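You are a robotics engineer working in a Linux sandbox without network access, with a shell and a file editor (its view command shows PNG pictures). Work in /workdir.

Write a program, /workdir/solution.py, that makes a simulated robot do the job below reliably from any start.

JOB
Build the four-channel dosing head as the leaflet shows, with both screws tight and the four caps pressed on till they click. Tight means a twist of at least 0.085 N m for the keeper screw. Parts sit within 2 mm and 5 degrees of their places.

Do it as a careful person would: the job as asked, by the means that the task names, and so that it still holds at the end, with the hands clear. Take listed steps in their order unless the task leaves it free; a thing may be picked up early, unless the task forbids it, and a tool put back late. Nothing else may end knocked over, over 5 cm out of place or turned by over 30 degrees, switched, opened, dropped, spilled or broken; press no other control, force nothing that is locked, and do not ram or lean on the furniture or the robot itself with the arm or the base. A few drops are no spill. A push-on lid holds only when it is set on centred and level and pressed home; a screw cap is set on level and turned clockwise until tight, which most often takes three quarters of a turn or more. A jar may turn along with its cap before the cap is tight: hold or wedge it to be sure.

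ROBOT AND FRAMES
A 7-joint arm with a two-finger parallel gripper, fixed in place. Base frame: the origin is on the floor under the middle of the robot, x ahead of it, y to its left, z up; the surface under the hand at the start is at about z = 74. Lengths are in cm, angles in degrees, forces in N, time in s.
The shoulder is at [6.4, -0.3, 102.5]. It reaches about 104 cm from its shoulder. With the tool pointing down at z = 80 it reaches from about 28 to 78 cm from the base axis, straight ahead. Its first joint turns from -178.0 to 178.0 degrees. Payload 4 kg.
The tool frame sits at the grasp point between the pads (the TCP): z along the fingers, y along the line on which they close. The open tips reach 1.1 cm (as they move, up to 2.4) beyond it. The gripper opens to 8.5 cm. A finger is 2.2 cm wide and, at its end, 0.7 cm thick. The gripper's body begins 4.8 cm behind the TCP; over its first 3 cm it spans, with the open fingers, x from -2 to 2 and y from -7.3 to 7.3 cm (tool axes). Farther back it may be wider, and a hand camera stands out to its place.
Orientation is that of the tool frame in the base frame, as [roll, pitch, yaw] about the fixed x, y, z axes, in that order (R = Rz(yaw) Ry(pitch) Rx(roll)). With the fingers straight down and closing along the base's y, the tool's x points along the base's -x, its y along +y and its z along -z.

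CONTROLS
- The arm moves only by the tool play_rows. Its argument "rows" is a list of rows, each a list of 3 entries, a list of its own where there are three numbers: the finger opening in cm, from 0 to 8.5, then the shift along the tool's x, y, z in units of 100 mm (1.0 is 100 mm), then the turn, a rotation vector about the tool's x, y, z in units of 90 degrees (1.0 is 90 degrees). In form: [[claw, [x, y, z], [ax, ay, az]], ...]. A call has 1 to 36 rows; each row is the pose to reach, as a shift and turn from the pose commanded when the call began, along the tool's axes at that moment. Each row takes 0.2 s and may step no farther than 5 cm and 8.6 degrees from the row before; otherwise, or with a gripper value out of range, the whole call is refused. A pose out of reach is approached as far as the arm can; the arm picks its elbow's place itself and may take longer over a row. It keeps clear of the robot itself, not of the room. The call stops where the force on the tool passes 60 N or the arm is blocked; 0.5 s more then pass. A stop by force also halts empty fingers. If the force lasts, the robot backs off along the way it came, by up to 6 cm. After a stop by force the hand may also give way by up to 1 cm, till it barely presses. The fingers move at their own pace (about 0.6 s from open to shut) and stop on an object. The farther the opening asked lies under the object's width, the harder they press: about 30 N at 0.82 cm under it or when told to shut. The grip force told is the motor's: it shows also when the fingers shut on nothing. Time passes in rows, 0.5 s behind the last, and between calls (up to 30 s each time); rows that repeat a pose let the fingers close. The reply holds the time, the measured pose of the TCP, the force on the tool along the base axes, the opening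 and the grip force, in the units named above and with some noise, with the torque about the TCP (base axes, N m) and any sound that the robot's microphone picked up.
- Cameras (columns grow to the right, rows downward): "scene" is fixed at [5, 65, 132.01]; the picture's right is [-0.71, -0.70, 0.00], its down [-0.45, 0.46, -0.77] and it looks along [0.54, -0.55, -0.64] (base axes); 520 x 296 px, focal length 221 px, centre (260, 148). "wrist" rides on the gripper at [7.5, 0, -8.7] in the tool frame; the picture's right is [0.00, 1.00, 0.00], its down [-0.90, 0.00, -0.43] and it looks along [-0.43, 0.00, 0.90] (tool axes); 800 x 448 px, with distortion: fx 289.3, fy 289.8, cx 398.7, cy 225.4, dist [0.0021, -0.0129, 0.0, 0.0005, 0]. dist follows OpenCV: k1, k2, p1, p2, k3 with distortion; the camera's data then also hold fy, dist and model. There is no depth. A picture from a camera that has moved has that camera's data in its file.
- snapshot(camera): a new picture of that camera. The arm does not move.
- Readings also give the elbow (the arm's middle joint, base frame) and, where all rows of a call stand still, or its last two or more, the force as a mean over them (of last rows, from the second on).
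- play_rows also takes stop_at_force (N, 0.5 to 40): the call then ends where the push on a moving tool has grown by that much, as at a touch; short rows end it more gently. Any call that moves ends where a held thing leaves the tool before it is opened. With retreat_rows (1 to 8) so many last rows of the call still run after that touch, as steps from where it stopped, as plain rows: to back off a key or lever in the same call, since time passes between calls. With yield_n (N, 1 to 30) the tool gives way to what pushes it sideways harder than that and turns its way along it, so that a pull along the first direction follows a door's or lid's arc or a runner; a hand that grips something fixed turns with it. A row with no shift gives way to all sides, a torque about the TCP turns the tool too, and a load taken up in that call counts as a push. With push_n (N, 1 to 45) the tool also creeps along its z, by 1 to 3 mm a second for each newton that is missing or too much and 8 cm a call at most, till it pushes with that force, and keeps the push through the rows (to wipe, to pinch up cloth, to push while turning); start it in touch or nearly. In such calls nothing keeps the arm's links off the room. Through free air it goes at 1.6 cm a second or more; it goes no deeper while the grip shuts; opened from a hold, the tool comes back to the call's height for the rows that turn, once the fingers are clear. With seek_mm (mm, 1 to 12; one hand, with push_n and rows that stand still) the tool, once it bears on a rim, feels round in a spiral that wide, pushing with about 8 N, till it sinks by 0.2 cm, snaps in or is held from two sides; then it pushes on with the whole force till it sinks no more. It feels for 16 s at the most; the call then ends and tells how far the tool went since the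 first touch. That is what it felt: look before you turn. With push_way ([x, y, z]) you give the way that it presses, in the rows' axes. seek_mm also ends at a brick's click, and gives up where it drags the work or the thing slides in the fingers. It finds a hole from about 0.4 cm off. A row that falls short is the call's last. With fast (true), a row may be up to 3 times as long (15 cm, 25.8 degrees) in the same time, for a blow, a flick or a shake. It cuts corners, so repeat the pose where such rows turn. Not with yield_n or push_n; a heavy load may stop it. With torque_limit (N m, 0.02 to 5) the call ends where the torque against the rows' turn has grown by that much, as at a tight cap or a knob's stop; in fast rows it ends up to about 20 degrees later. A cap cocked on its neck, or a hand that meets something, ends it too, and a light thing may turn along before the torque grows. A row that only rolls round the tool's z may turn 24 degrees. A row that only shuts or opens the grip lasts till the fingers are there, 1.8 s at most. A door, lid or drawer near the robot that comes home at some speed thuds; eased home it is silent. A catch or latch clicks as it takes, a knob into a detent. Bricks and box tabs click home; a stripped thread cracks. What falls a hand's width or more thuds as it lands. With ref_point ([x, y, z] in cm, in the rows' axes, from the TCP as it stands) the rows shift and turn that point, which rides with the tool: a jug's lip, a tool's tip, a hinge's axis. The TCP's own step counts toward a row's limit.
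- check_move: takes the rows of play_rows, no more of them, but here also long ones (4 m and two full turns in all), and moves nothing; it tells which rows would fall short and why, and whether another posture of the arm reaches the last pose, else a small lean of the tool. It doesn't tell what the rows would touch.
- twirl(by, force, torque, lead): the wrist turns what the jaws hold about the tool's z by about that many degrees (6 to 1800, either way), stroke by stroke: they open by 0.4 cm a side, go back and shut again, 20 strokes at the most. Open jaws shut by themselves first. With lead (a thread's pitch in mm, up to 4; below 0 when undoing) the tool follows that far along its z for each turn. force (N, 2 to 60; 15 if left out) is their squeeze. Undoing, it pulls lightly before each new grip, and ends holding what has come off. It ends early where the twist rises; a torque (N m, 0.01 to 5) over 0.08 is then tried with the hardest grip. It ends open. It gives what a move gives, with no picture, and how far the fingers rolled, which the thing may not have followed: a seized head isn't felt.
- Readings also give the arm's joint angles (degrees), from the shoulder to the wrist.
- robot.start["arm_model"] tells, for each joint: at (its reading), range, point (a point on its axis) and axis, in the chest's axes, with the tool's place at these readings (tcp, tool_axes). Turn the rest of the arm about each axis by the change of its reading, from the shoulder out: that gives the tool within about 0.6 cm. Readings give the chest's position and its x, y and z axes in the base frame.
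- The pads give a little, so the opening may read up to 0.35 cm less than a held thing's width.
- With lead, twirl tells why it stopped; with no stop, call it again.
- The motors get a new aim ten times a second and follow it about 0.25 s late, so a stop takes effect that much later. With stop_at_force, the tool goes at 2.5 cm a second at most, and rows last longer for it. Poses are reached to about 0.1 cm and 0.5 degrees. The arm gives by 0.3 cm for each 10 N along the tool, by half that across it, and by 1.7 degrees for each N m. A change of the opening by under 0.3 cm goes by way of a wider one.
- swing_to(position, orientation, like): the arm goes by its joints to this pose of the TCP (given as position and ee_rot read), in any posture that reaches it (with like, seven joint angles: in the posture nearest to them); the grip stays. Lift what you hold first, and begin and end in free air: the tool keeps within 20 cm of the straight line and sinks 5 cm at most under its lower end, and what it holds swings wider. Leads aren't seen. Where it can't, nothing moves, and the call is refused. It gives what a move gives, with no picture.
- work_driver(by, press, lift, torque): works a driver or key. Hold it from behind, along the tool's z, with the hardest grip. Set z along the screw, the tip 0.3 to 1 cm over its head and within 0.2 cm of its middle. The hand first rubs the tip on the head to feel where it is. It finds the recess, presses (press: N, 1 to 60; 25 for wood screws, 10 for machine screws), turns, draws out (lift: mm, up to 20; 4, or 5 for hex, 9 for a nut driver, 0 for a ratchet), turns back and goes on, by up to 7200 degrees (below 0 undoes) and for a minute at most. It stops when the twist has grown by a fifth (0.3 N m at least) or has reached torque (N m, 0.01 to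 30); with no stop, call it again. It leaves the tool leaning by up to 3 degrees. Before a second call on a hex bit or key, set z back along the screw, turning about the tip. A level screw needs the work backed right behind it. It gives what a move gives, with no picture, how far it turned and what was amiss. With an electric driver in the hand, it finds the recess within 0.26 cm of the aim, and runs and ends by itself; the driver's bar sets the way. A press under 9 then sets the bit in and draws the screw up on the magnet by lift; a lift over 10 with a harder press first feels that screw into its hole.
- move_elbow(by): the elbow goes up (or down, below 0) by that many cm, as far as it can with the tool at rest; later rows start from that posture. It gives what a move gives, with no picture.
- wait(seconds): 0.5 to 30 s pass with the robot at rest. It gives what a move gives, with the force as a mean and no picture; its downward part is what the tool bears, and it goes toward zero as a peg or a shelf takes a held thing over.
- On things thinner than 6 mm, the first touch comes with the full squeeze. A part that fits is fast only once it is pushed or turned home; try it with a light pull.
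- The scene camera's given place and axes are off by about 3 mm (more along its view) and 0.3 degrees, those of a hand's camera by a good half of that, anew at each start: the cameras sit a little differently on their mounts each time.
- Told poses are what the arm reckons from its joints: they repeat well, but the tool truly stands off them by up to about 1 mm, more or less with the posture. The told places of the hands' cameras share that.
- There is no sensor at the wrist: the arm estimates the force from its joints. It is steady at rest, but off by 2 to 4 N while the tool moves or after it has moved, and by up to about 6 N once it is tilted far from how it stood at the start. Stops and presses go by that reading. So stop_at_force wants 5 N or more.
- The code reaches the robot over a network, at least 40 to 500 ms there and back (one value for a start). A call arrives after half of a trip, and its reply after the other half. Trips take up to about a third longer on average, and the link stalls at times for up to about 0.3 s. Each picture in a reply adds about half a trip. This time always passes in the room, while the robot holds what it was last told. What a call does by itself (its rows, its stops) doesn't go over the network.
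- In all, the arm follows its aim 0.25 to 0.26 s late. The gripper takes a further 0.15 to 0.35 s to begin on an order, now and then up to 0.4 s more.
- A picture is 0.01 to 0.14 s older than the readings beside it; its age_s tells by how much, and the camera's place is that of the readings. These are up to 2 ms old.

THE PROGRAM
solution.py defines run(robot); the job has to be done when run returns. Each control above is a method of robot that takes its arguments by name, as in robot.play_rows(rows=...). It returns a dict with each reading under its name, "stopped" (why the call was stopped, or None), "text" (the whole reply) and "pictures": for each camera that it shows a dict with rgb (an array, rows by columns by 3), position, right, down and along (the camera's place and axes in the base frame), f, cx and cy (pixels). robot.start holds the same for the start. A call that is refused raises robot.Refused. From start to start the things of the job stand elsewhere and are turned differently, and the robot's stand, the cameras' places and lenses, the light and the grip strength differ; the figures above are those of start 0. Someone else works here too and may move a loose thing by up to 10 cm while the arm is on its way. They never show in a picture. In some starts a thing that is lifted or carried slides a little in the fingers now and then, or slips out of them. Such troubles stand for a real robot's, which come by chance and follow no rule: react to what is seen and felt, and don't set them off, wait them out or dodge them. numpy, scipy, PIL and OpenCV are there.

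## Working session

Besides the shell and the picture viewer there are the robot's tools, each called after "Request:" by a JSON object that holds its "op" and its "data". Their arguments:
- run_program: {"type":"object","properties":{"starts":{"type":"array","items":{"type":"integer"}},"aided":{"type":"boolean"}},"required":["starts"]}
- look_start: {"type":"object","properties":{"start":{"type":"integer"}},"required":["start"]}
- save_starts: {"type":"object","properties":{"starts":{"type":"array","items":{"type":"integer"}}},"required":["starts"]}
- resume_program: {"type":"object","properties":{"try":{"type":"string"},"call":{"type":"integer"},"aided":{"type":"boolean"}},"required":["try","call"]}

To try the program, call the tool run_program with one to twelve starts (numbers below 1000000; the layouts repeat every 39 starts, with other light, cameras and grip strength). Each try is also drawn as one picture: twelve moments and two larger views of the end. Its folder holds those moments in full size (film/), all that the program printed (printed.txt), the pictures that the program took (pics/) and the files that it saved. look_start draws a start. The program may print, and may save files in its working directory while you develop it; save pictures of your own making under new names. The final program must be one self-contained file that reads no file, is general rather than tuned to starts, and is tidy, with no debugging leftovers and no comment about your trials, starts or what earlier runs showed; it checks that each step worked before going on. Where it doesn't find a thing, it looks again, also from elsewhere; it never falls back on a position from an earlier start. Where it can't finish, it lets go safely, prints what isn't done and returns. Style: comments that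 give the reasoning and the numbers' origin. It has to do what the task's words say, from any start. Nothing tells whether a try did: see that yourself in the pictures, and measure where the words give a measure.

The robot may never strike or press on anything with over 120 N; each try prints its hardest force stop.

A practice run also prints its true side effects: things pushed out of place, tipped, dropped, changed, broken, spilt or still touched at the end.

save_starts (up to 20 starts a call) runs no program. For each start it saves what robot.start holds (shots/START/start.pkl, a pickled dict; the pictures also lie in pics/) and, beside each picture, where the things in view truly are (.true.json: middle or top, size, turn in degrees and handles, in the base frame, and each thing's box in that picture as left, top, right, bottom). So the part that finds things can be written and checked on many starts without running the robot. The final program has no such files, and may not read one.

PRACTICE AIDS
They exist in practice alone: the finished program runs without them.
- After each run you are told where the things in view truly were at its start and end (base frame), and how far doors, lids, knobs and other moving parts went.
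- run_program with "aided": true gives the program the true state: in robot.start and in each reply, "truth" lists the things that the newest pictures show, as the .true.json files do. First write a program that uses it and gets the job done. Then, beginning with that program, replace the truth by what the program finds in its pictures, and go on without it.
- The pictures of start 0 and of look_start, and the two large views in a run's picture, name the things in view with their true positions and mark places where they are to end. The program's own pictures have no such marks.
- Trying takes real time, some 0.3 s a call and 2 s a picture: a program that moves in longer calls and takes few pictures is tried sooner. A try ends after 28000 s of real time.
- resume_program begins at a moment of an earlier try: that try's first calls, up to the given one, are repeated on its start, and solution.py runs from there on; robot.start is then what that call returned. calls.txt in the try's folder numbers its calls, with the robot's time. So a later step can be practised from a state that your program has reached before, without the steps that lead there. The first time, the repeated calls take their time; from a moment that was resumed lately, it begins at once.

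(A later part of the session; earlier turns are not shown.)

```bash
cd /workdir; cat src/k_build.py; cat dev/spy.py dev/mk.py dev/res.py dev/off.py dev/brief.sh dev/state.sh
```

```text
# ---------------------------------------------------------------- the build
TIGHT_SCREW = 1.5   # the top of a screw's head over the beam, when it bears on the level plate
PITCH, RECESS = 0.1, 0.35   # how far a screw sinks in a turn, and the bit into its head
TWIST = 0.15        # N m, well over the 0.085 asked for
ANY_YAW = range(0, 360, 5)


class Build(Retriever):
    def __init__(self, robot):
        super().__init__(robot)
        self.driver_home = None
        self.bit_at = None   # the screw that the driver's tip is at
        self.heads = dict.fromkeys(SCREW_HOLES, SCREW.seat)

    def persist(self, step, *arguments):
        """Do a step; after a trouble get clear and do it again."""
        trouble = None
        for _ in range(7):
            try:
                if trouble:
                    self.get_clear(isinstance(trouble, Blocked))
                return step(*arguments)
            except Trouble as latest:
                trouble = latest
                print("Trying again:", trouble)
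                dbg("TROUBLE", trouble, self.hand.pose.p, self.hand.reply["joint angles"])  #dbg
        raise Unfinished(str(trouble))

    def get_clear(self, untangle):
        hand, self.bit_at = self.hand, None
        self.astray = not hand.holding
        if self.stand is None:
            return
        ways = [UP * 3] + [-hand.pose.R[:, 2] * distance for distance in (3, 6, 9)]
        hand.feel(self.way_out(hand.pose, self.probes(), ways)[0], 0.4, 15)
        if untangle:
            # A swing may sink by 5 cm, so it starts that much above the height of travel.
            hand.feel(UP * max(self.bench.p[2] + TRAVEL + 5 - hand.pose.world(self.probes())[:, 2].min(), 0.5), 0.5, 15)
            pose = hand.within_reach(hand.pose)
            if hand.reaches(pose):
                hand.straighten(pose)

    def seat(self, x, z, stand=None):
        return (stand or self.stand) @ Frame([x, 0, z])

    def approach(self, place, height):
        """Bring the held part over a place on the stand; returns the place as it shows from there."""
        on_stand = self.stand.inverse() @ place
        for again in (False, True):
            over = self.pose_for(self.stand @ on_stand).shifted(UP * height)
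            if over.R[2, 0] < -0.3:
                self.travel(over)   # the camera is beside the beam, too low to measure it
                break
            # A slab would hide the beam: it is held to one side, with the camera over the beam's end.
            aside = 0 if self.kind.along == 2 else 2.5 * over.R[:, 1] + 1.5 * at_height(over.R[:, 0], 0)
            self.travel(over.shifted(aside))
            stand = self.stand_from_here()
            if stand:
                return stand @ on_stand
            if not again:
                self.relocate_stand()
        return self.stand @ on_stand

    def insert(self, kind, x):
        """Fetch a part and let it go in its place."""
        self.destination = self.seat(x, kind.seat)
        if not self.hand.holding:
            self.obtain(kind)
        yaws = ANY_YAW if kind.round else (0, 180)
        for again in (False, True):
            if again:
                self.relocate_stand()
            place = self.aim_at(self.seat(x, kind.seat), yaws)
            if kind.long:
                self.inspect(self.pose_for(place))
            if self.lower(self.approach(place, kind.stroke + 2.0)):
                self.hand.open(self.hand.gap + 0.9)   # there is little room between the channels
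                return
        self.put_back(self.source, yaws)   # a new grip may do better
        raise Trouble("the %s would not go in" % kind.name)

    def press(self, x, height, gap, force):
        """Press on the stand's load with the fingertips; returns how far above a height over the beam they stop."""
        hand = self.hand
        hand.rise(4.0, 1.0)
        hand.opening = gap
        yaw = self.stand.yaw + 180 * (hand.pose.R[:, 0] @ self.stand.R[:, 0] < 0)
        self.travel(Frame(self.stand.world([x, 0, height + 1.9 + tip_reach(gap)]), tool_down(yaw)))
        hand.feel(-UP * 2.6, 0.08, force)
        proud = self.stand.local(hand.pose.world([0, 0, tip_reach(gap)]))[2] - height
        dbg("pressed", round(proud, 2), hand.reply["ft_force"], hand.clicked, "BIG" * int(abs(proud) > 0.2))  #dbg
        hand.rise(1.5, 0.5)
        return proud

    def mount(self, kind, x):
        """Put a part in, press it home and check its height by that touch."""
        dbg("== mount", kind.name, x)  #dbg
        for _ in range(3):
            self.persist(self.insert, kind, x)
            for force in (kind.press, 2 * kind.press):
                proud = self.persist(self.press, x, kind.seat + kind.top, kind.touch_gap, force)
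                # Heights repeat to 0.15 cm; a part that is caught, or a cap that has not clicked, stands 0.5 cm proud.
                if abs(proud) < 0.3:
                    solids = [solid + [x, 0, kind.seat] for solid in kind.solids]
                    self.mounted += solids
                    self.add_to_stand(solids)
                    for view in self.reference:
                        view.hide(self.on_stand(solids))
                    truth(kind.name, self.seat(x, kind.seat), look=True)  #dbg
                    return
            self.astray = True
        raise Unfinished("the %s does not sit right" % kind.name)

    def hold_driver(self):
        """Have the driver in the hand along the tool's axis; a fallen one gets there by way of its holder."""
        self.destination = self.driver_home
        for _ in range(3):
            if not self.hand.holding:
                self.obtain(DRIVER)
            if self.held.R[2, 2] < -0.99:
                self.driver_home = self.driver_home or self.source
                return
            if self.driver_home is None:
                raise Unfinished("the driver is not in its holder")
            self.put_back(self.driver_home, ANY_YAW)
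            self.astray = True
        raise Trouble("the driver will not stand in its holder")

    def leave_screw(self):
        if self.bit_at is not None:
            self.bit_at = None
            self.hand.rise(2.0, 0.5)

    def aim_driver(self, x, aside):
        """Bring the driver's tip just over a screw's head, as the camera shows it."""
        hand, R = self.hand, tool_down(self.stand.yaw + 90)
        self.hold_driver()
        self.inspect(Frame(self.stand.world([x, 0, 12]), R))
        hand.call("move_elbow", by=30)
        tip, head = self.held.world(DRIVER.tip), self.seat(x, self.heads[x])
        self.travel(Frame(head.p + UP * 2.7 - R @ tip, R))
        head, agree = fit([hand.look()], head, SCREW.shape, (0.3, 0.3, 0, 0, 0, 0), (0.35, 0.2, 0.12))
        dbg("head", round(agree, 2), self.stand.local(head.p), "tip", tip)  #dbg
        if agree < GOOD_FIT:
            self.relocate_stand()
            raise Trouble("a screw's head does not show")
        hand.land(Frame(head.p + UP * 0.65 - R @ (tip + [aside, 0, 0]), R), tip)

    def drive(self, x, degrees):
        """Turn a screw by about so many degrees, or till it is tight. Returns how far it went."""
        hand, done = self.hand, 0
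        asides = [0.0, 0.0, 0.12, -0.12]   # the tip is known least well along the pads
        while asides:
            if self.bit_at != x or angle(hand.pose.R[:, 2], -UP) > 1.8:   # a hex bit binds when it leans
                self.leave_screw()
                self.aim_driver(x, asides[0])
            self.bit_at = x
            # Press and lift are those for hex machine screws; undoing may take more twist than tightening did.
            stopped = hand.call("work_driver", by=degrees - done, press=10, lift=5, torque=TWIST if degrees > 0 else 3 * TWIST)
            turned = np.copysign(max(abs(hand.reply["turned"]), 0 if stopped else 60), degrees)
            tight = "twist has grown" in (stopped or "")
            tip = self.stand.local((hand.pose @ self.held).world(DRIVER.tip))
            self.heads[x] = tip[2] + RECESS if tight else max(self.heads[x] - PITCH * turned / 360, TIGHT_SCREW)
            done += turned
            dbg("drive", x, stopped, hand.reply["turned"], done, tip, yaw_and_lean(hand.pose.R)[1], np.round(hand.reply["joint angles"]))  #dbg
            truth("keeper", None, look=True)  #dbg
            if stopped and not tight:
                self.leave_screw()
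                asides.pop(0)
            if tight or abs(done) > abs(degrees) - 90:
                return done
        raise Trouble("the driver does not take hold of the screw")

    def draw_down(self, x):
        """Turn a screw till it is tight; returns how far it went."""
        done = self.persist(self.drive, x, 3600)   # it has five or six turns to go
        if done > 3500:
            raise Unfinished("a screw turns without tightening")
        return done

    def return_driver(self):
        self.leave_screw()
        self.hold_driver()
        same_way = self.best_yaw(DRIVER, self.held, self.driver_home, (0,))[1] < np.inf
        self.put_back(self.driver_home, (0,) if same_way else (180,))
        truth("driver", self.driver_home, look=True)  #dbg

    def tighten(self):
        """Tighten both screws evenly, and check by their height that the twist came from their seating.

        The plate rocks on the outer flanges: a screw drawn down by itself lifts the far end eight times as much,
        and the other screw then locks there. So the first is eased again till the second is down too."""
        dbg("== driver")  #dbg
        first, second = SCREW_HOLES
        self.persist(self.drive, second, 500)   # its thread now holds the far end down
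        self.draw_down(first)
        for _ in range(3):
            self.persist(self.drive, first, -200)
            self.draw_down(second)
            self.draw_down(first)
            # Go over both again till one no longer moves.
            for x in (second, first, second):
                if self.draw_down(x) < 45:
                    break
            self.persist(self.return_driver)
            proud = {x: self.persist(self.press, x, TIGHT_SCREW, 0.0, 6) for x in SCREW_HOLES}
            first, second = sorted(proud, key=proud.get)
            if proud[second] < 0.15:
                return
            self.astray = True
        raise Unfinished("a screw will not go down")

    def steps(self):
        """The leaflet's steps in their order. Each stage begins with a survey that its parts are found in."""
        def stock():
            self.persist(self.take_stock)
            self.taken, self.astray = [], False

        def mounting(kind, x, what):
            return what, functools.partial(self.mount, kind, x)

        channels = list(zip(range(1, 5), CHANNELS, COLOURS))
        return ([(None, functools.partial(self.persist, self.calibrate)), (None, stock)]
                + [mounting(BARRELS[colour], x, "barrel %d" % n) for n, x, colour in channels]
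                + [mounting(PLATE, 0, "keeper plate"), (None, stock)]
                + [mounting(SCREW, x, "screw %d" % n) for n, x in enumerate(SCREW_HOLES, 1)]
                + [("tightening", self.tighten), (None, stock)]
                + [mounting(PLUNGERS[colour], x, "plunger %d" % n) for n, x, colour in channels]
                + [mounting(BAR, 0, "drive bar"), (None, stock)]
                + [mounting(CAP, x, "cap %d" % n) for n, x, _ in channels])

    def withdraw(self):
        """Leave the hand empty and well above the bench."""
        hand = self.hand
        if hand.holding:
            try:
                home = self.driver_home if self.kind is DRIVER else self.source
                self.put_back(home, ANY_YAW if self.kind.round else (0, 180))
            except Trouble:
                if hand.holding:
                    self.set_down(self.free_place(self.kind.rise, lambda part: True))
        if self.stand:
            self.travel(hand.within_reach(Frame(at_height(hand.pose.p, self.bench.p[2] + 32), hand.pose.R)))


def run(robot):
    robot = Spy(robot)  #dbg
    build = Build(robot)
    steps = build.steps()
    try:
        while steps:
            steps[0][1]()
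            steps.pop(0)
    except Unfinished as reason:
        print("Stopped because %s. Not done: %s." % (reason, ", ".join(what for what, _ in steps if what)))
        dbg("GAVE UP", reason)  #dbg
    try:
        build.persist(build.withdraw)
    except Unfinished as reason:
        print("The hand could not be withdrawn:", reason)
import json, pickle
np.set_printoptions(precision=2,suppress=True,linewidth=200)
ARM_X=6.0
SPY=None
class Spy:
    def __init__(s,robot):
        global SPY; SPY=s
        robot.start.setdefault('arm_model',{'point':[[ARM_X,0,0]]}); s.r=robot; s.start=robot.start; s.Refused=robot.Refused; s.last=robot.start; s.T=[]; s.hist=[]; s.n=0; s.calls=0
        s.f=open('log.txt','w'); s.j=open('shots.jsonl','w')
    def __getattr__(s,n):
        def f(**kw):
            r=getattr(s.r,n)(**kw); s.calls+=1
            if n=='snapshot':
                s.T=r.get('truth',[]); s.n+=1; s.hist.append(s.T)
                s.j.write(json.dumps(dict(n=s.n,call=s.calls,truth=s.T,hand={k:s.last[k] for k in ('time','position','ee_rot','finger_gap')}),default=lambda a:np.asarray(a).tolist())+'\n'); s.j.flush()
            else:
                s.last=r
                x=[l for l in r['text'].split('\n') if not l.startswith(('time','position','ee_rot','ft_force','torque:','finger_gap','grip_force','joint','elbow','chest','truth','mean force','turned','stops so far')) and 'as much as was asked' not in l and 'stops so far' not in l and 'approached as far' not in l*(n=='move_elbow')]
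                if x: dbg('   >',n,' / '.join(x)[:300])
            return r
        return f
def dbg(*a):
    print('%4d c%-3d p%-3d'%(SPY.last['time'],SPY.calls,SPY.n),*a,file=SPY.f,flush=True)
NAMES={'blue':'wide','yellow':'narrow'}
def truth(name,frame,look=False):
    if look and 'truth' in SPY.start: SPY.snapshot(camera='wrist')
    w=[NAMES.get(x,x) for x in name.split()]
    ts=[t for t in SPY.T if all(x in t['name'] for x in w) and 'holder' not in t['name']]
    if not ts: return
    if frame is None: return dbg('     TRUE',[(t['name'][7:],t['foot_top_z'][1],t['tilt']) for t in ts])
    mid={'barrel':-3.85,'plunger':-2.2,'screw':-1.05,'cap':-.75,'plate':-.3,'bar':-.5,'driver':-5.39}[w[-1]]
    c=frame.world([0,0,mid]); t=min(ts,key=lambda t:norm(t['centre']-c))
    R=Rotation.from_euler('xyz',SPY.last['ee_rot'],degrees=True).as_matrix(); e=spin(-heading(R[:,0]))@(np.array(t['centre'])-c)
    dbg('     TRUE-est',e,'top',t['foot_top_z'][1],'tilt',t['tilt'],'vs %.1f'%np.degrees(np.arccos(min(1,frame.R[2,2]))),'BIG'*int(norm(e)>.3))
def alltruth(name):
    w=[NAMES.get(x,x) for x in name.split()]
    dbg('     ALL',{(tuple(t['centre']),tuple(t['foot_top_z']),t['yaw'],t['tilt']) for T in SPY.hist[-8:] for t in T if all(x in t['name'] for x in w) and 'holder' not in t['name']})
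import glob,sys,re
src=''.join(open(f).read() for f in sorted(glob.glob('/workdir/src/*.py')))
if 'final' in sys.argv:
    src=''.join(l for l in src.splitlines(True) if not l.rstrip().endswith('#dbg'))
else:
    src+='\n'+open('/workdir/dev/spy.py').read()+'\n'+'\n'.join(a for a in sys.argv[1:] if '=' in a)+'\n'
    for a in sys.argv[1:]:
        if a.endswith('.py'): src+=open('/workdir/dev/'+a).read()
compile(src,'s','exec'); open('/workdir/solution.py','w').write(src); print(len(src.splitlines()),'lines')

def restore(robot,state,done):
    """A Build as it is after so many steps."""
    b=Build(robot); steps=b.steps()
    b.stand=Frame(state[0],spin(state[1])); b.bench=b.stand.shifted(-UP*BEAM_HEIGHT); b.hand.fix=Frame(state[2],turn(state[3]))
    b.hand.opening=b.hand.gap
    k=[w for w,_ in steps].index(done)
    for w,f in steps[:k]:
        if getattr(f,'func',None)==b.mount:
            kind,x=f.args; solids=[s+[x,0,kind.seat] for s in kind.solids]; b.mounted+=solids; b.add_to_stand(solids)
    return b,[steps[1]]+steps[k:]
def run(robot):
    robot=Spy(robot)
    b,steps=restore(robot,STATE,FROM)
    try:
        for w,f in steps:
            f()
            if w==TILL: break
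    except Unfinished as r: dbg("GAVE UP",r)
    b.persist(b.withdraw)
from crop import *
def dbg(*a): print('   ',*a)
def truth(*a,**k): pass
def alltruth(*a): pass
import lib; lib.dbg=dbg; lib.truth=truth; lib.alltruth=alltruth
class Fake:
    Refused=KeyError
    start={'chest position':np.array([0,0,102.49]),'arm_model':{'point':[[6.0,0,0]]},'position':[40,20,110],'ee_rot':[180,0,0],'finger_gap':8.5,'joint angles':[0]*7}
def state(run,last,upto):
    """Build as at the survey whose last picture is last, with the steps before upto mounted."""
    st=eval(os.popen('sh state.sh '+run).read())
    b=Build(Fake); b.stand=Frame(st[0],spin(st[1])); b.bench=b.stand.shifted(-UP*BEAM_HEIGHT); b.hand.fix=Frame(st[2],turn(st[3]))
    for w,f in b.steps():
        if w==upto: break
        if getattr(f,'func',None)==b.mount:
            kind,x=f.args; solids=[s+[x,0,kind.seat] for s in kind.solids]; b.mounted+=solids; b.add_to_stand(solids)
    b.view=lambda n: mkview(shot(run,n),b.hand.fix)
    b.chart=Chart([b.view(n) for n in range(last-7,last+1)],b.bench,b.on_stand(GANTRY+b.mounted))
    return b
# the notable lines of runs
for d in /workdir/runs/$1; do echo "#### $(basename $d) $(tail -n1 $d/log.txt | cut -c1-16)"; grep -E "TROUBLE|GAVE|BIG|leads|examined|snatch|free place|set down|relocated|bad grip|not near|INVERTED|whole|thud|drive [-6].* the bit|above 0\.[0-6]|stand 0\.[0-5]|inspected 0\.[0-5]|head 0\.[0-7]|DROP" $d/log.txt | cut -c1-${2:-200}; tail -n 3 $d/printed.txt | cut -c1-200; done
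grep -m1 STATE /workdir/runs/$1/log.txt | sed 's/.*STATE //; s/\]\] .*/]]/; s/ //g'
```

```bash
cd /workdir; ls runs | tail -12; grep -hE "inspected|whole|gripped|down |seek|TRUE|== mount|yaw " runs/023_start13/log.txt | head -70 | cut -c1-170
```

```text
021_start0
022_start0
023_start10
023_start13
023_start15
023_start16
023_start18
023_start19
023_start2
023_start21
023_start7
023_start8
  80 c31  p13  == mount blue barrel -4.5
  91 c35  p15       TRUE-est [-0.05  0.06 -0.04] top 82.1 tilt 0 vs 0.0 
  98 c39  p16  gripped 1.45 [0.2  0.   1.28] 0.13790943140063178 [-0.3, 1.1, 0.8]
 101 c40  p16  yaw 305 0.21
 106 c42  p17  inspected 0.98 [-0.   -0.   -0.17] [-0.5  0.4 -0. ]
 106 c42  p17       TRUE-est [-0.01 -0.03  0.1 ] top 87.6 tilt 1 vs 0.6 
 128 c48  p18  down -0.13 False
 143 c54  p19       TRUE-est [-0.07  0.11 -0.04] top 84.9 tilt 0 vs 0.0 
 143 c54  p19  == mount yellow barrel -1.5
 151 c58  p21       TRUE-est [ 0.04 -0.13 -0.04] top 82.1 tilt 0 vs 0.0 
 160 c63  p22  gripped 1.48 [0.47 0.   1.71] 0.6726795210935724 [0.9, 1.6, 0.4]
 163 c64  p22  yaw 325 0.28
 168 c66  p23  inspected 0.0 [ 0.    0.   -0.31] [0. 0. 0.]
 168 c66  p23       TRUE-est [ 0.02 -0.08  0.25] top 87.6 tilt 1 vs 0.2 
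 193 c73  p24  down -0.26 False
 208 c79  p25       TRUE-est [-0.08  0.11 -0.04] top 84.9 tilt 0 vs 0.0 
 208 c79  p25  == mount yellow barrel 1.5
 215 c83  p27       TRUE-est [-0.05 -0.01 -0.04] top 82.1 tilt 0 vs 0.0 
 224 c88  p28  gripped 1.48 [0.27 0.   1.35] 0.19567529061825573 [2.1, 0.4, 0.6]
 226 c89  p28  yaw 325 0.18
 231 c91  p29  inspected 0.57 [ 0.  0. -0.] [0. 0. 0.]
 231 c91  p29       TRUE-est [-0.02 -0.02 -0.04] top 87.7 tilt 0 vs 0.1 
 253 c97  p30  down 0.02 True
 268 c103 p31       TRUE-est [-0.08  0.1  -0.04] top 84.9 tilt 0 vs 0.0 
 268 c103 p31  == mount blue barrel 4.5
 275 c107 p33       TRUE-est [-0.1   0.05 -0.04] top 82.1 tilt 0 vs 0.0 
 282 c111 p34  gripped 1.45 [0.1 0.  1.2] 0.13311937410130778 [0.0, 1.3, 1.7]
 285 c112 p34  yaw 210 0.26
 292 c114 p35  inspected 0.85 [-0.   -0.    0.01] [-0.9 -0.1  0. ]
 292 c114 p35       TRUE-est [-0.01 -0.11 -0.08] top 87.7 tilt 1 vs 1.1 
 314 c120 p36  down 0.04 False
 329 c126 p37       TRUE-est [ 0.07 -0.1  -0.04] top 84.9 tilt 0 vs 0.0 
 329 c126 p37  == mount keeper plate 0
 339 c130 p39       TRUE-est [ 0.04 -0.15 -0.15] top 75.2 tilt 2 vs 3.1 
 346 c133 p39  gripped 3.0 [-0.03  0.    1.74] None [1.6, -0.1, 1.5]
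 348 c134 p39  yaw 180 0.19
 364 c138 p40  down 0.22 True
 378 c144 p41       TRUE-est [-0.07  0.01  0.01] top 84.1 tilt 0 vs 0.0 
 411 c161 p49  == mount screw -6.9
 422 c165 p51       TRUE-est [-0.07 -0.05 -0.04] top 76.1 tilt 0 vs 0.0 
 429 c168 p51  gripped 0.95 [-0.01  0.    1.72] None [0.9, 0.5, -1.2]
 430 c169 p51  yaw 180 4.21
 444 c173 p52  down 0.01 True
 458 c179 p53       TRUE-est [ 0.07 -0.11  0.06] top 85.2 tilt 0 vs 0.0 
 458 c179 p53  == mount screw 6.9
 466 c183 p55       TRUE-est [-0.   -0.1  -0.04] top 76.1 tilt 0 vs 0.0 
 473 c186 p55  gripped 0.95 [ 0.11 -0.    1.69] None [1.8, 0.6, 0.8]
 474 c187 p55  yaw 180 1.33
 488 c191 p56  down 0.0 True
 501 c197 p57       TRUE-est [-13.73  -0.1    0.06] top 85.2 tilt 0 vs 0.0 BIG
 509 c201 p59       TRUE-est [ 0.06 -0.06 -0.  ] top 85.1 tilt 1 vs 0.0 
 518 c205 p60  gripped 1.8 [-0.05  0.    0.15] -0.030387176089016334 [1.1, 1.1, 0.6]
 523 c208 p61  inspected 1.0 [-0.    0.   -0.06] [ 0. -1.  0.]
 523 c208 p61       TRUE-est [-0.02 -0.06  0.01] top 90.7 tilt 1 vs 1.0 
 591 c215 p63       TRUE [('plate', 84.1, 0), ('screw', 85.1, 0), ('screw', 85.2, 0)]
 628 c217 p64       TRUE [('plate', 84.1, 0), ('screw', 85.0, 0), ('screw', 85.2, 0)]
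 637 c220 p65  inspected 1.0 [0.   0.   0.14] [ 0.3 -0.   0. ]
 637 c220 p65       TRUE-est [-0.05 -0.03 -0.06] top 90.8 tilt 1 vs 1.2 
 717 c226 p67       TRUE [('plate', 84.1, 0), ('screw', 85.0, 0), ('screw', 85.1, 0)]
 772 c228 p68       TRUE [('plate', 84.1, 0), ('screw', 85.0, 0), ('screw', 84.9, 0)]
 822 c230 p69       TRUE [('plate', 84.4, 2), ('screw', 85.0, 0), ('screw', 84.6, 0)]
 837 c232 p70       TRUE [('plate', 84.2, 0)]
 844 c235 p71  inspected 1.0 [ 0.    0.   -0.02] [-0.  -0.1  0. ]
 844 c235 p71       TRUE-est [-0.04 -0.03 -0.06] top 90.7 tilt 1 vs 1.2 
 925 c242 p73       TRUE [('plate', 84.2, 0), ('screw', 84.9, 0), ('screw', 84.7, 0)]
 981 c244 p74       TRUE [('plate', 84.1, 0), ('screw', 84.7, 0), ('screw', 84.7, 0)]
 988 c247 p75  inspected 1.0 [ 0.   -0.   -0.05] [-0.1 -0.  -0. ]
 988 c247 p75       TRUE-est [ 0.01 -0.08 -0.03] top 90.7 tilt 1 vs 1.0 
1014 c253 p77       TRUE [('plate', 84.1, 0), ('screw', 84.7, 0), ('screw', 84.7, 0)]
1021 c256 p78  inspected 1.0 [-0.    0.    0.06] [-0.1  0.1 -0. ]
```

```bash
cd /workdir; cat dev/crop.py dev/lib.py dev/x1.py dev/t12.py dev/slides.py
```

```text
from lib import *
def shot(run,n):
    d=glob.glob('/workdir/runs/%s'%run)[0]
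    s=[json.loads(l) for l in open(d+'/shots.jsonl')][n-1]
    f=sorted(glob.glob(d+'/pics/*_wrist.png'),key=lambda f:int(os.path.basename(f).split('_')[0]))[n][:-4]; pic=json.load(open(f+'.json')); pic['rgb']=cv2.imread(f+'.png')[:,:,::-1]
    s['pic']=pic; return s
if __name__=='__main__':
    ims=[]; full='full' in sys.argv
    for a in sys.argv[1:]:
        if ':' not in a: continue
        run,ns=a.split(':')
        for n in ns.split(','):
            im=bgr(balanced(shot(run,int(n))['pic']['rgb'].astype(np.float32)))
            ims.append(im if full else cv2.resize(im[150:330,340:460],None,fx=2.5,fy=2.5,interpolation=cv2.INTER_CUBIC))
    cv2.imwrite('/workdir/v/a.png',tile(ims,2 if full else 5))
import sys,pickle,json,glob,time,os
for f in sorted(glob.glob('/workdir/src/*.py')): exec(compile(open(f).read(),f,'exec'))
np.set_printoptions(precision=2,suppress=True,linewidth=200)
def hpose(h): return Frame(h['position'],Rotation.from_euler('xyz',h['ee_rot'],degrees=True).as_matrix())
def mkview(s,fix=None):
    v=View(s['pic'],fix); v.hand=hpose(s['hand']); v.gap=s['hand']['finger_gap']
    v.hide([v.hand.world(c) for c in hand_solids(v.gap)]); return v
def load(d,fix=None):
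    D=pickle.load(open(d+'/data.pkl','rb')); return [mkview(s,fix) for s in D['shots']],D['truth']
def bgr(a): return np.ascontiguousarray(np.clip(a,0,255).astype(np.uint8)[:,:,::-1])
def tile(ims,n):
    H=max(i.shape[0] for i in ims); W=max(i.shape[1] for i in ims)
    ims=[np.pad(i,((0,H-i.shape[0]),(0,W-i.shape[1]),(0,0))) for i in ims]+[np.zeros((H,W,3),np.uint8)]*(-len(ims)%n)
    return np.vstack([np.hstack(ims[i:i+n]) for i in range(0,len(ims),n)])
def T(truth,name): return [t for t in truth if name in t['name']]
DIRS=sorted(glob.glob('/workdir/runs/017_*'),key=lambda d:int(d.split('start')[1]))
def run(robot):
    robot=Spy(robot); b=Build(robot); h=b.hand
    rng=np.random.default_rng(int(robot.start['position'][0]*100))
    b.calibrate(b.find_stand()); b.survey()
    dbg('STATE',b.stand.p.tolist(),b.stand.yaw,h.fix.p.tolist(),rotvec(h.fix.R).tolist())
    for kind in (CAP,SCREW,CAP,SCREW,CAP,CAP,BARRELS['yellow'],BARRELS['blue'],PLUNGERS['blue'],PLUNGERS['yellow'],DRIVER):
        try:
            part=[p for p in kind.sightings(b.chart)[:4] if all(norm((p.p-q)[:2])>1 for q in b.visited)][0]
            b.visited.append(part.p)
            if not b.try_pick(kind,part): continue
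            f=rng.uniform(0,.9); p=h.pose.p*(1-f)+b.stand.p*f
            z=b.bench.p[2]+TRAVEL-(b.load_points()@h.pose.R.T)[:,2].min()
            g=h.within_reach(Frame(at_height(p,z),h.pose.R)); b.travel(g)
            b.kind=None; h.holding=False; h.opening=kind.width+1
            h.play([g.shifted(unit(at_height(b.stand.p-p,0))*2*k) for k in range(1,5)])
            dbg('DROP',kind.name,p,round(f,2))
        except (Trouble,IndexError) as t:
            dbg('trouble',t); b.kind=None; h.grip(4); h.rise(5)
    b.survey()
    T={}
    for S in SPY.hist[-8:]:
        for t in S: T[(t['name'],tuple(t['centre']))]=t
    for t in T.values():
        if t['tilt']>10 or ('cap' in t['name'] or 'screw' in t['name']):
            dbg('LIES',t['name'],t['centre'],t['yaw'],t['tilt'],'in stand',b.bench.local(t['centre']))
            if t['tilt']<10 or t['centre'][2]<70: continue
            c=np.array(t['centre'])
            for dy,off in ((0,0),(70,9)):
                yaw=h.bearing(c)+dy
                g=h.within_reach(camera_at(at_height(c+flat(yaw)*off,b.bench.p[2]+(27 if abs(b.bench.local(c)[1])<9 and abs(b.bench.local(c)[0])<18 else 22)),yaw,10))
                try: b.travel(g); h.look(); dbg('   looked')
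                except Trouble as e: dbg(e); h.rise(5)
from off import *
b=state('023_start19',36,'barrel 2'); kind=BARRELS['yellow']; ax=unit([.94,-.35,.04]); part=Frame([56.1,26.26,76.68],lying(heading(ax),3))
print(b.bench.local(part.p),b.bench.R.T@ax); b.chart.forget(part.world(kind.points))
rows=[]
for depth,yaw,pitch in itertools.product((0.7,3,5.2),range(0,360,15),(-24,-12,0,10,20,30,40,55)):
    R=tool_down(heading(ax)+yaw,pitch); skew=np.degrees(np.arcsin(min(abs(R[:,1]@ax),1)))
    if skew>62: continue
    w=1.44/np.cos(np.radians(skew))+2.2*np.tan(np.radians(skew))
    pose=Frame(part.world(-UP*depth)-R[:,2]*(tip_reach(w)-0.5),R)
    body=pose.world(body_points(round(w+1.2,1))); fg=pose.world(finger_points(round(w+1.2,1)))
    rows.append((round(b.room(body),2),round(b.stand_clearance(body).min(),2),round(b.stand_clearance(fg).min(),2),b.hand.reaches(pose),depth,round(wrap(heading(R[:,0])-b.stand.yaw)),pitch,round(skew),round(w,1),round(b.crowding(pose,w+1.2),1)))
for r in sorted(rows,reverse=True)[:14]: print(r)
print()
for r in sorted([r for r in rows if r[3]],reverse=True)[:10]: print(r)
import json,sys,glob,numpy as np
from scipy.spatial.transform import Rotation
np.set_printoptions(precision=2,suppress=True,linewidth=200)
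for d in sys.argv[1:]:
    S=[json.loads(l) for l in open(d+'/shots.jsonl')]
    prev=None
    for s in S:
        h=s['hand']; 
        if not .3<h['finger_gap']<3.1 or not s['truth']: prev=None; continue
        R=Rotation.from_euler('xyz',h['ee_rot'],degrees=True).as_matrix(); p=np.array(h['position'])
        ts=[t for t in s['truth'] if not any(k in t['name'] for k in('holder','stand','leaflet','rest'))]
        if not ts: continue
        t=min(ts,key=lambda t:np.linalg.norm(np.array(t['centre'])-(p+R[:,2]*(3 if h['finger_gap']>1.52 or h['finger_gap']<1.2 else 4))))
        l=(np.array(t['centre'])-p)@R
        if prev and prev[0]==t['name'] and abs(prev[3]-h['finger_gap'])<.1 and abs(l[1])<.6 and abs(prev[1][1])<.6 and .22<np.linalg.norm(l-prev[1])<2:
            print(d[-11:],s['n'],t['name'],prev[1],'->',l,'d',l-prev[1],'tilt',prev[2],t['tilt'],'toolz',R[:,2].round(2))
        prev=(t['name'],l,t['tilt'],h['finger_gap'])
```

```bash
cd /workdir; for r in 13 19 7; do echo "### $r"; grep -n -m1 -B14 -A14 -E "whole" runs/023_start$r/log.txt | cut -c1-170; done
```

```text
### 13
135-1152 c307 p93  gripped 1.48 [ 0.29 -0.    1.56] 0.16632366132830603 [2.2, 1.6, 2.7]
136-1154 c308 p93  yaw 325 0.08
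137-1159 c310 p94  inspected 1.0 [ 0.    0.   -0.06] [-0.4  0.   0. ]
138-1159 c310 p94       TRUE-est [-0.09  0.02 -0.02] top 88.3 tilt 1 vs 0.3 
139-1163 c312 p95  stand 1.0 [0.06 0.06 0.  ] 0.2
140-1179 c315 p95  down -0.11 True
141-1192 c319 p95  pressed -0.06 [-1.7, 0.5, 1.0] False 
142-1193 c321 p96       TRUE-est [-0.07  0.01 -0.09] top 88.0 tilt 0 vs 0.0 
143-1193 c321 p96  == mount yellow plunger -1.5
144-1193 c321 p96  grip (310, 0, 0.0) 0.07611189085170976
145-1200 c323 p97  above 1.0 [ 70.64 -12.5   80.79] [0. 0. 0.] 
146-1202 c325 p98       TRUE-est [-0.01 -0.17  0.01] top 82.8 tilt 0 vs 0.0 
147-1211 c330 p99  gripped 1.48 [-0.04  0.    1.37] None [0.8, -0.5, -0.5]
148-1214 c331 p99  yaw 345 0.07
149:1220 c333 p100 whole 0.89
150-1220 c333 p100 inspected 0.67 [ 0.18  0.07 -0.09] [ 0.3 -2.1  0. ]
151-1220 c333 p100      TRUE-est [0.28 0.05 0.1 ] top 88.3 tilt 1 vs 2.4 BIG
152-1224 c335 p101 stand 1.0 [0.02 0.08 0.  ] 0.22
153-1235 c339 p101 down 5.13 True
154-1252 c340 p101    > play_rows the tool went since the first touch: [-0.13, 0.38, -0.38]
155-1252 c340 p101 seek 4.72
156-1254 c341 p101 down 4.69 True
157-1271 c342 p101    > play_rows the tool went since the first touch: [-0.02, 0.26, -0.32]
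158-1271 c342 p101 seek 4.37
159-1273 c343 p101 down 4.36 True
160-1285 c348 p103 relocated 0.77 [ 0.78 -2.38  0.  ] 0.14
161-1285 c348 p103 yaw 345 0.07
162-1293 c350 p104 whole 0.82
163-1293 c350 p104 inspected 0.94 [0.12 0.01 0.33] [-0.3 -7.2 -0. ]
### 19
6-  91 c40  p16  gripped 1.47 [ 0.18 -0.    1.15] 0.0076456160354524015 [-0.8, -0.4, -0.5]
7-  93 c41  p16  yaw 310 0.33
8-  97 c43  p17  inspected 0.78 [-0.   -0.   -0.17] [-0.   0.8 -0. ]
9-  97 c43  p17       TRUE-est [0.05 0.02 0.14] top 87.7 tilt 1 vs 1.0 
10- 101 c45  p18  stand 0.99 [ 0.02 -0.03  0.  ] 0.04
11- 119 c49  p18  down -0.07 True
12- 132 c53  p18  pressed -0.01 [0.2, -1.1, 0.5] False 
13- 133 c55  p19       TRUE-est [ 0.08  0.02 -0.04] top 84.9 tilt 0 vs 0.0 
14- 133 c55  p19  == mount yellow barrel -1.5
15- 133 c55  p19  grip (300, 14, 0.0) 5.483629670162994
16- 142 c57  p20  above 1.0 [48.51 43.12 82.1 ] [0. 0. 0.] 
17- 143 c59  p21       TRUE-est [-0.03 -0.1  -0.04] top 82.1 tilt 0 vs 0.0 
18- 150 c63  p22  gripped 1.47 [0.32 0.   1.27] None [0.6, -2.4, -1.4]
19- 152 c64  p22  yaw 200 0.28
20: 157 c66  p23  whole 0.56
21- 157 c66  p23  inspected 0.54 [-0.05 -0.02 -0.01] [-0.2 -7.6 -0. ]
22- 157 c66  p23       TRUE-est [ 0.45 -0.1   0.01] top 87.7 tilt 1 vs 7.5 BIG
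23- 160 c68  p24  stand 0.96 [-0.03 -0.    0.  ] -0.05
24- 168 c71  p24  down 5.94 True
25- 185 c72  p24     > play_rows the tool went since the first touch: [-0.14, 0.06, -0.28]
26- 185 c72  p24  seek 5.65
27- 187 c73  p24  down 5.68 True
28- 204 c74  p24     > play_rows the tool went since the first touch: [0.1, 0.09, -0.86]
29- 204 c74  p24  seek 4.81
30- 205 c75  p24  down 4.79 True
31- 221 c80  p26  relocated 0.94 [-0.01 -0.    0.  ] 0.16
32- 221 c80  p26  yaw 200 0.42
33- 224 c82  p27  whole 0.83
34- 224 c82  p27  inspected 0.0 [-0.37 -0.   -0.18] [-0.2 -6.2  0. ]
### 7
18- 155 c63  p22  gripped 1.43 [0.16 0.   1.19] 0.024775406401269417 [1.2, 0.1, 0.8]
19- 157 c64  p22  yaw 330 0.28
20- 162 c66  p23  inspected 0.7 [-0.  0. -0.] [ 1.5 -1.8 -0. ]
21- 162 c66  p23       TRUE-est [ 0.31  0.15 -0.13] top 87.7 tilt 0 vs 2.4 BIG
22- 165 c67  p23     > play_rows heard: thud / stopped in row 13: the held thing left the tool; the commanded pose is now the measured one
23- 167 c68  p23  TROUBLE the part slipped out of the fingers [39.28 39.41 95.48] [35.0, 31.0, -16.0, 83.9, 0.7, 62.3, 56.0]
24- 202 c86  p31  leads [([43.3, 47.7, 75.3], 1.0), ([44.8, 47.2, 88.8], 0.53)] 1
25- 202 c86  p31       ALL {((40.5, 49.2, 74.8), (73.4, 76.2), 53.0, 87), ((31.2, 63.5, 78.2), (74.4, 82.1), -55.0, 0)}
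26- 233 c93  p34  examined 0.77 3 [44.11 47.44 75.06] [ 0.89 -0.45  0.06]
27- 233 c93  p34       TRUE-est [-0.04 -0.17 -0.02] top 76.2 tilt 87 vs 86.4 
28- 233 c93  p34  snatch 0.4 (153.44910832861245, array([22.09, 44.21,  0.  ])) 1.44 [-0.   -0.   -0.85] [ 2.04 -1.02  1.95] [ 31.  80.   0.  34. -40.  96. 129.]
29- 257 c98  p34  snatched 1.49 [-2.0, -1.0, 0.2]
30- 260 c101 p35       TRUE-est [ 0.18  0.08 -0.09] top 77.9 tilt 87 vs 86.3 
31- 260 c101 p35  yaw 210 0.48
32: 270 c104 p36  whole 0.61
33- 270 c104 p36  inspected 0.62 [ 0.08  0.02 -0.05] [-0.   0.2  0. ]
34- 270 c104 p36       TRUE-est [-0.19  0.01 -0.05] top 87.7 tilt 2 vs 0.3 
35- 292 c109 p36  down 0.05 True
36- 305 c113 p36  pressed 0.02 [0.1, -1.2, 2.4] False 
37- 307 c115 p37       TRUE-est [-0.13 -0.11 -0.12] top 84.9 tilt 0 vs 0.0 
38- 307 c115 p37  == mount yellow barrel 1.5
39- 307 c115 p37  grip (120, 0, 0.0) 0.11969499817768155
40- 315 c117 p38  above 1.0 [31.33 63.41 82.21] [0. 0. 0.] 
41- 317 c119 p39       TRUE-est [ 0.14  0.06 -0.12] top 82.1 tilt 0 vs 0.0 
42- 324 c123 p40  gripped 1.43 [0.   0.   1.22] 0.13846786279194132 [1.0, -0.7, 0.8]
43- 327 c124 p40  yaw 210 0.2
44- 334 c126 p41  inspected 0.55 [ 0.    0.   -0.25] [0. 0. 0.]
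45- 334 c126 p41       TRUE-est [ 0.1  -0.06  0.22] top 87.7 tilt 0 vs 0.4 
46- 338 c128 p42  stand 0.97 [ 0.02 -0.    0.  ] -0.13
```

```bash
cd /workdir; for d in runs/023_*; do awk '/== mount/{k=$6" "$7} /inspected/{if(k ~ /barrel|plunger/) {getline t; print FILENAME, k, $0, t}}' $d/log.txt; done | grep -v "^.*plate" | sed 's/runs.023_start//; s/.log.txt//; s/  */ /g' | awk '{print}' | sed -E 's/[0-9]+ c[0-9]+ p[0-9]+ //g' | cut -c1-140 | head -100
```

```text
10 blue barrel inspected 0.89 [-0. 0. 0.19] [-0.7 0.4 0. ] TRUE-est [-0.03 -0.02 -0.2 ] top 87.7 tilt 1 vs 1.0 
10 yellow barrel inspected 0.54 [ 0. 0. -0.59] [0. 0. 0.] TRUE-est [-0.06 0.08 -0.21] top 87.0 tilt 1 vs 0.0 
10 yellow barrel inspected 0.57 [-0. -0. 0.07] [0. 0. 0.] TRUE-est [ 0.04 -0.06 -0.04] top 87.8 tilt 1 vs 0.3 
10 blue barrel inspected 0.87 [-0. -0. 0.28] [-0.2 -1.1 0. ] TRUE-est [-0.05 0.02 -0.33] top 87.7 tilt 1 vs 1.1 BIG
10 blue plunger inspected 0.52 [ 0. 0. -0.05] [0. 0. 0.] TRUE-est [-0.03 -0.07 -0.02] top 88.4 tilt 1 vs 0.2 
10 yellow plunger inspected 1.0 [-0. 0. 0.01] [ 0.3 -0.1 0. ] TRUE-est [ 0.01 -0.03 -0.07] top 88.3 tilt 1 vs 0.5 
10 yellow plunger inspected 0.63 [ 0.13 -0.06 -0.16] [ 1.7 0.5 -0. ] TRUE-est [ 0.2 -0.05 0.08] top 88.4 tilt 1 vs 1.8 
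10 blue plunger inspected 1.0 [ 0.26 -0.04 -0.11] [ 0.6 0.4 -0. ] TRUE-est [ 0.21 -0.01 0.04] top 88.3 tilt 1 vs 0.8 
13 blue barrel inspected 0.98 [-0. -0. -0.17] [-0.5 0.4 -0. ] TRUE-est [-0.01 -0.03 0.1 ] top 87.6 tilt 1 vs 0.6 
13 yellow barrel inspected 0.0 [ 0. 0. -0.31] [0. 0. 0.] TRUE-est [ 0.02 -0.08 0.25] top 87.6 tilt 1 vs 0.2 
13 yellow barrel inspected 0.57 [ 0. 0. -0.] [0. 0. 0.] TRUE-est [-0.02 -0.02 -0.04] top 87.7 tilt 0 vs 0.1 
13 blue barrel inspected 0.85 [-0. -0. 0.01] [-0.9 -0.1 0. ] TRUE-est [-0.01 -0.11 -0.08] top 87.7 tilt 1 vs 1.1 
13 blue plunger inspected 1.0 [ 0. 0. -0.06] [-0.4 0. 0. ] TRUE-est [-0.09 0.02 -0.02] top 88.3 tilt 1 vs 0.3 
13 yellow plunger inspected 0.67 [ 0.18 0.07 -0.09] [ 0.3 -2.1 0. ] TRUE-est [0.28 0.05 0.1 ] top 88.3 tilt 1 vs 2.4 BIG
13 yellow plunger inspected 0.94 [0.12 0.01 0.33] [-0.3 -7.2 -0. ] TRUE-est [0.38 0.04 0.45] top 89.3 tilt 8 vs 6.8 BIG
13 yellow plunger inspected 1.0 [ 0.56 -0.09 0.01] [-0.2 1.7 0. ] TRUE-est [ 0.35 -0.11 -0.1 ] top 94.3 tilt 1 vs 1.5 BIG
13 yellow plunger inspected 0.39 [-0. 0. -0.04] [0. 0. 0.] TRUE-est [-0.11 -0.03 -0. ] top 88.4 tilt 0 vs 0.2 
15 blue barrel inspected 0.94 [0. 0. 0.15] [-0.4 -0.3 0. ] TRUE-est [-0.11 0.06 -0.06] top 87.7 tilt 1 vs 0.8 
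15 yellow barrel inspected 0.82 [-0. -0. -0.44] [-0.3 -3.9 0. ] TRUE-est [0.29 0.02 0.44] top 87.6 tilt 0 vs 3.9 BIG
15 yellow barrel inspected 0.77 [ 0. -0. 0.22] [-1.7 -1.1 0. ] TRUE-est [-0.09 -0.09 -0.24] top 87.7 tilt 1 vs 2.1 
15 blue barrel inspected 0.96 [0. 0. 0.23] [-2.7 -0.4 -0. ] TRUE-est [-0.09 -0.03 -0.27] top 87.6 tilt 2 vs 3.0 
15 blue plunger inspected 0.7 [-0. 0. -0.36] [0.2 0.5 0. ] TRUE-est [ 0.16 -0.03 0.25] top 88.2 tilt 1 vs 0.4 
15 yellow plunger inspected 0.18 [-0. 0. -0.08] [0. 0. 0.] TRUE-est [ 0.09 -0.13 0.01] top 88.4 tilt 2 vs 0.1 
15 yellow plunger inspected 1.0 [-0. 0. 0.03] [ 0.8 -1.3 -0. ] TRUE-est [-0.03 0.08 -0.15] top 88.4 tilt 2 vs 1.6 
15 blue plunger inspected 1.0 [ 0.2 -0.05 -0.02] [ 1. 0.2 -0. ] TRUE-est [0.11 0.02 0.03] top 88.3 tilt 1 vs 0.8 
16 blue barrel inspected 1.0 [ 0. -0. -0.01] [-0. 0.5 -0. ] TRUE-est [-0.11 -0.01 -0.14] top 87.5 tilt 0 vs 0.8 
16 yellow barrel inspected 0.0 [-0. 0. -0.41] [0. 0. 0.] TRUE-est [-0.05 -0.18 0.34] top 87.7 tilt 1 vs 0.2 BIG
16 yellow barrel inspected 0.94 [-0.12 -0. 0.13] [ 0.9 -4.2 0. ] TRUE-est [ 0.16 -0.05 -0.23] top 87.7 tilt 1 vs 3.8 
16 blue barrel inspected 0.86 [ 0. -0. 0.36] [-1.6 -0.2 0. ] TRUE-est [-0.01 -0.15 -0.36] top 87.7 tilt 0 vs 1.5 BIG
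16 blue plunger inspected 0.95 [-0. 0. -0.04] [ 1.6 -0.1 -0. ] TRUE-est [-0.13 -0.01 -0.1 ] top 88.2 tilt 1 vs 1.7 
16 yellow plunger inspected 0.84 [-0. 0. 0.02] [1.4 0.3 0. ] TRUE-est [-0.07 0.05 -0.05] top 88.4 tilt 1 vs 1.3 
16 yellow plunger inspected 0.42 [-0. 0. 0.05] [0. 0. 0.] TRUE-est [-0.15 -0.07 -0.11] top 88.3 tilt 1 vs 0.1 
16 blue plunger inspected 1.0 [-0. -0. 0.13] [-0.4 -0.8 -0. ] TRUE-est [ 0.08 -0.04 -0.14] top 88.4 tilt 1 vs 1.1 
18 blue barrel inspected 0.99 [-0. 0. -0.04] [ 0.1 -0.4 -0. ] TRUE-est [ 0.08 0.02 -0.07] top 87.6 tilt 0 vs 0.2 
18 yellow barrel inspected 0.41 [0. 0. 0.37] [0. 0. 0.] TRUE-est [ 0.04 0.12 -0.42] top 87.8 tilt 1 vs 0.2 BIG
18 yellow barrel inspected 0.35 [-0. -0. 0.22] [0. 0. 0.] TRUE-est [-0.02 0.01 -0.3 ] top 87.6 tilt 1 vs 0.4 
18 blue barrel inspected 1.0 [0. 0. 0.03] [-0. -0.5 0. ] TRUE-est [ 0.05 -0.05 -0.1 ] top 87.7 tilt 0 vs 0.4 
18 blue plunger inspected 0.95 [0. 0. 0.15] [-0.2 -0.6 -0. ] TRUE-est [ 0.08 0.04 -0.2 ] top 88.4 tilt 1 vs 0.6 
18 yellow plunger inspected 1.0 [ 0.23 0.01 -0.09] [-0.7 0.6 0. ] TRUE-est [0.2 0.02 0.02] top 88.3 tilt 0 vs 0.8 
18 yellow plunger inspected 1.0 [-0. 0. 0.25] [-0.3 -1. 0. ] TRUE-est [ 0.01 -0.03 -0.35] top 88.4 tilt 0 vs 1.0 BIG
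18 blue plunger inspected 0.8 [ 0. -0. 0.43] [ 0. -0.7 -0. ] TRUE-est [-0.05 0.04 -0.49] top 88.4 tilt 1 vs 0.9 BIG
19 blue barrel inspected 0.78 [-0. -0. -0.17] [-0. 0.8 -0. ] TRUE-est [0.05 0.02 0.14] top 87.7 tilt 1 vs 1.0 
19 yellow barrel inspected 0.54 [-0.05 -0.02 -0.01] [-0.2 -7.6 -0. ] TRUE-est [ 0.45 -0.1 0.01] top 87.7 tilt 1 vs 7.5 BIG
19 yellow barrel inspected 0.0 [-0.37 -0. -0.18] [-0.2 -6.2 0. ] TRUE-est [1.6 0.04 0.85] top 88.4 tilt 32 vs 6.3 BIG
19 yellow barrel inspected 0.79 [0. 0. 0.09] [-1.7 -0.3 0. ] TRUE-est [-0.05 0.07 -0.08] top 87.6 tilt 1 vs 1.8 
2 blue barrel inspected 0.98 [-0. 0. 0.06] [0.1 0.1 0. ] TRUE-est [ 0.06 0.01 -0.06] top 87.7 tilt 0 vs 0.3 
2 yellow barrel inspected 0.79 [ 0. -0. -0.34] [ 0.2 -3.8 0. ] TRUE-est [0.27 0.01 0.26] top 87.6 tilt 0 vs 3.7 BIG
2 yellow barrel inspected 0.47 [ 0. 0. -0.02] [0. 0. 0.] TRUE-est [ 0.16 -0.01 -0.02] top 87.5 tilt 0 vs 0.2 
2 blue barrel inspected 0.81 [0. 0. 0.06] [-0. -0.1 -0. ] TRUE-est [-0.03 0.04 -0.08] top 87.6 tilt 1 vs 0.1 
2 blue plunger inspected 0.62 [-0. -0. 0.59] [ 0.5 -0.3 0. ] TRUE-est [-0.05 0.05 -0.66] top 88.3 tilt 0 vs 0.9 BIG
2 yellow plunger inspected 0.56 [ 0.26 0.01 -0.12] [-1.2 -0.3 -0. ] TRUE-est [0.24 0.03 0.01] top 88.4 tilt 1 vs 1.3 
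2 yellow plunger inspected 0.72 [0. 0. 0.18] [-0.9 -1.4 -0. ] TRUE-est [ 0.07 -0.05 -0.3 ] top 88.3 tilt 0 vs 1.6 BIG
2 blue plunger inspected 0.38 [-0. -0. 0.09] [0. 0. 0.] TRUE-est [ 0.07 0. -0.15] top 88.3 tilt 0 vs 0.2 
21 blue barrel inspected 0.88 [ 0. 0. -0.05] [-0.4 0.2 -0. ] TRUE-est [-0.09 0.12 -0.07] top 87.6 tilt 1 vs 0.7 
21 yellow barrel inspected 0.57 [0. 0. 0.] [0. 0. 0.] TRUE-est [ 0. 0.14 -0.07] top 87.7 tilt 1 vs 0.1 
21 yellow barrel inspected 0.54 [0. 0. 0.12] [0. 0. 0.] TRUE-est [-0.12 -0.08 -0.15] top 87.7 tilt 0 vs 0.4 
21 blue barrel inspected 0.86 [-0. -0. 0.14] [ 0.1 -0.5 -0. ] TRUE-est [-0.04 -0.12 -0.11] top 87.8 tilt 1 vs 0.6 
21 blue plunger inspected 0.91 [ 0. 0. -0.1] [ 0.9 -0.3 -0. ] TRUE-est [0.08 0.1 0.02] top 88.3 tilt 1 vs 1.0 
21 yellow plunger inspected 0.69 [ 0.11 0.01 -0.16] [ 1.2 0.3 -0. ] TRUE-est [0.13 0.08 0.12] top 88.4 tilt 1 vs 1.4 
21 yellow plunger inspected 1.0 [-0. 0. -0.09] [-0.7 -1.5 -0. ] TRUE-est [-0.02 -0.09 0.05] top 88.3 tilt 1 vs 1.7 
21 blue plunger inspected 1.0 [-0. -0. 0.11] [ 0.1 -0.9 0. ] TRUE-est [-0.04 -0.06 -0.15] top 88.3 tilt 1 vs 1.0 
7 blue barrel inspected 0.87 [-0. -0. -0.02] [ 0.3 0.4 -0. ] TRUE-est [ 0.02 0.11 -0.12] top 87.6 tilt 1 vs 0.4 
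7 yellow barrel inspected 0.7 [-0. 0. -0.] [ 1.5 -1.8 -0. ] TRUE-est [ 0.31 0.15 -0.13] top 87.7 tilt 0 vs 2.4 BIG
7 yellow barrel inspected 0.62 [ 0.08 0.02 -0.05] [-0. 0.2 0. ] TRUE-est [-0.19 0.01 -0.05] top 87.7 tilt 2 vs 0.3 
7 yellow barrel inspected 0.55 [ 0. 0. -0.25] [0. 0. 0.] TRUE-est [ 0.1 -0.06 0.22] top 87.7 tilt 0 vs 0.4 
7 blue barrel inspected 0.79 [-0.08 0.01 0.17] [-0.5 0.3 0.1] TRUE-est [-0.2 0.05 -0.22] top 87.8 tilt 2 vs 0.9 
8 blue barrel inspected 0.93 [ 0. 0. -0.] [-0.8 -0.3 0. ] TRUE-est [ 0.01 -0.04 -0.12] top 87.7 tilt 1 vs 0.8 
8 yellow barrel inspected 0.0 [ 0. 0. -0.24] [0. 0. 0.] TRUE-est [0.21 0.01 0.34] top 87.8 tilt 1 vs 0.3 BIG
8 yellow barrel inspected 0.61 [0. 0. 0.] [-0.4 0.1 -0. ] TRUE-est [0.06 0.01 0.01] top 87.7 tilt 1 vs 0.4 
8 blue barrel inspected 0.98 [-0. -0. 0.11] [ 0.3 -0.3 0. ] TRUE-est [ 0.07 -0.02 -0.13] top 87.7 tilt 1 vs 0.7 
8 blue plunger inspected 0.39 [ 0. 0. -0.19] [0. 0. 0.] TRUE-est [0.21 0.03 0.09] top 88.4 tilt 1 vs 0.1 
8 yellow plunger inspected 0.76 [ 0. 0. -0.1] [-0.2 0.5 0. ] TRUE-est [ 0.1 0. -0.14] top 88.2 tilt 1 vs 0.5 
8 yellow plunger inspected 1.0 [-0. -0. -0.17] [-1.1 -0.6 0. ] TRUE-est [ 0.16 -0.02 0.2 ] top 88.4 tilt 1 vs 1.1 
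8 blue plunger inspected 1.0 [-0. 0. 0.] [ 1.3 -0.5 -0. ] TRUE-est [ 0.06 -0.01 -0.1 ] top 88.4 tilt 1 vs 1.4 
```

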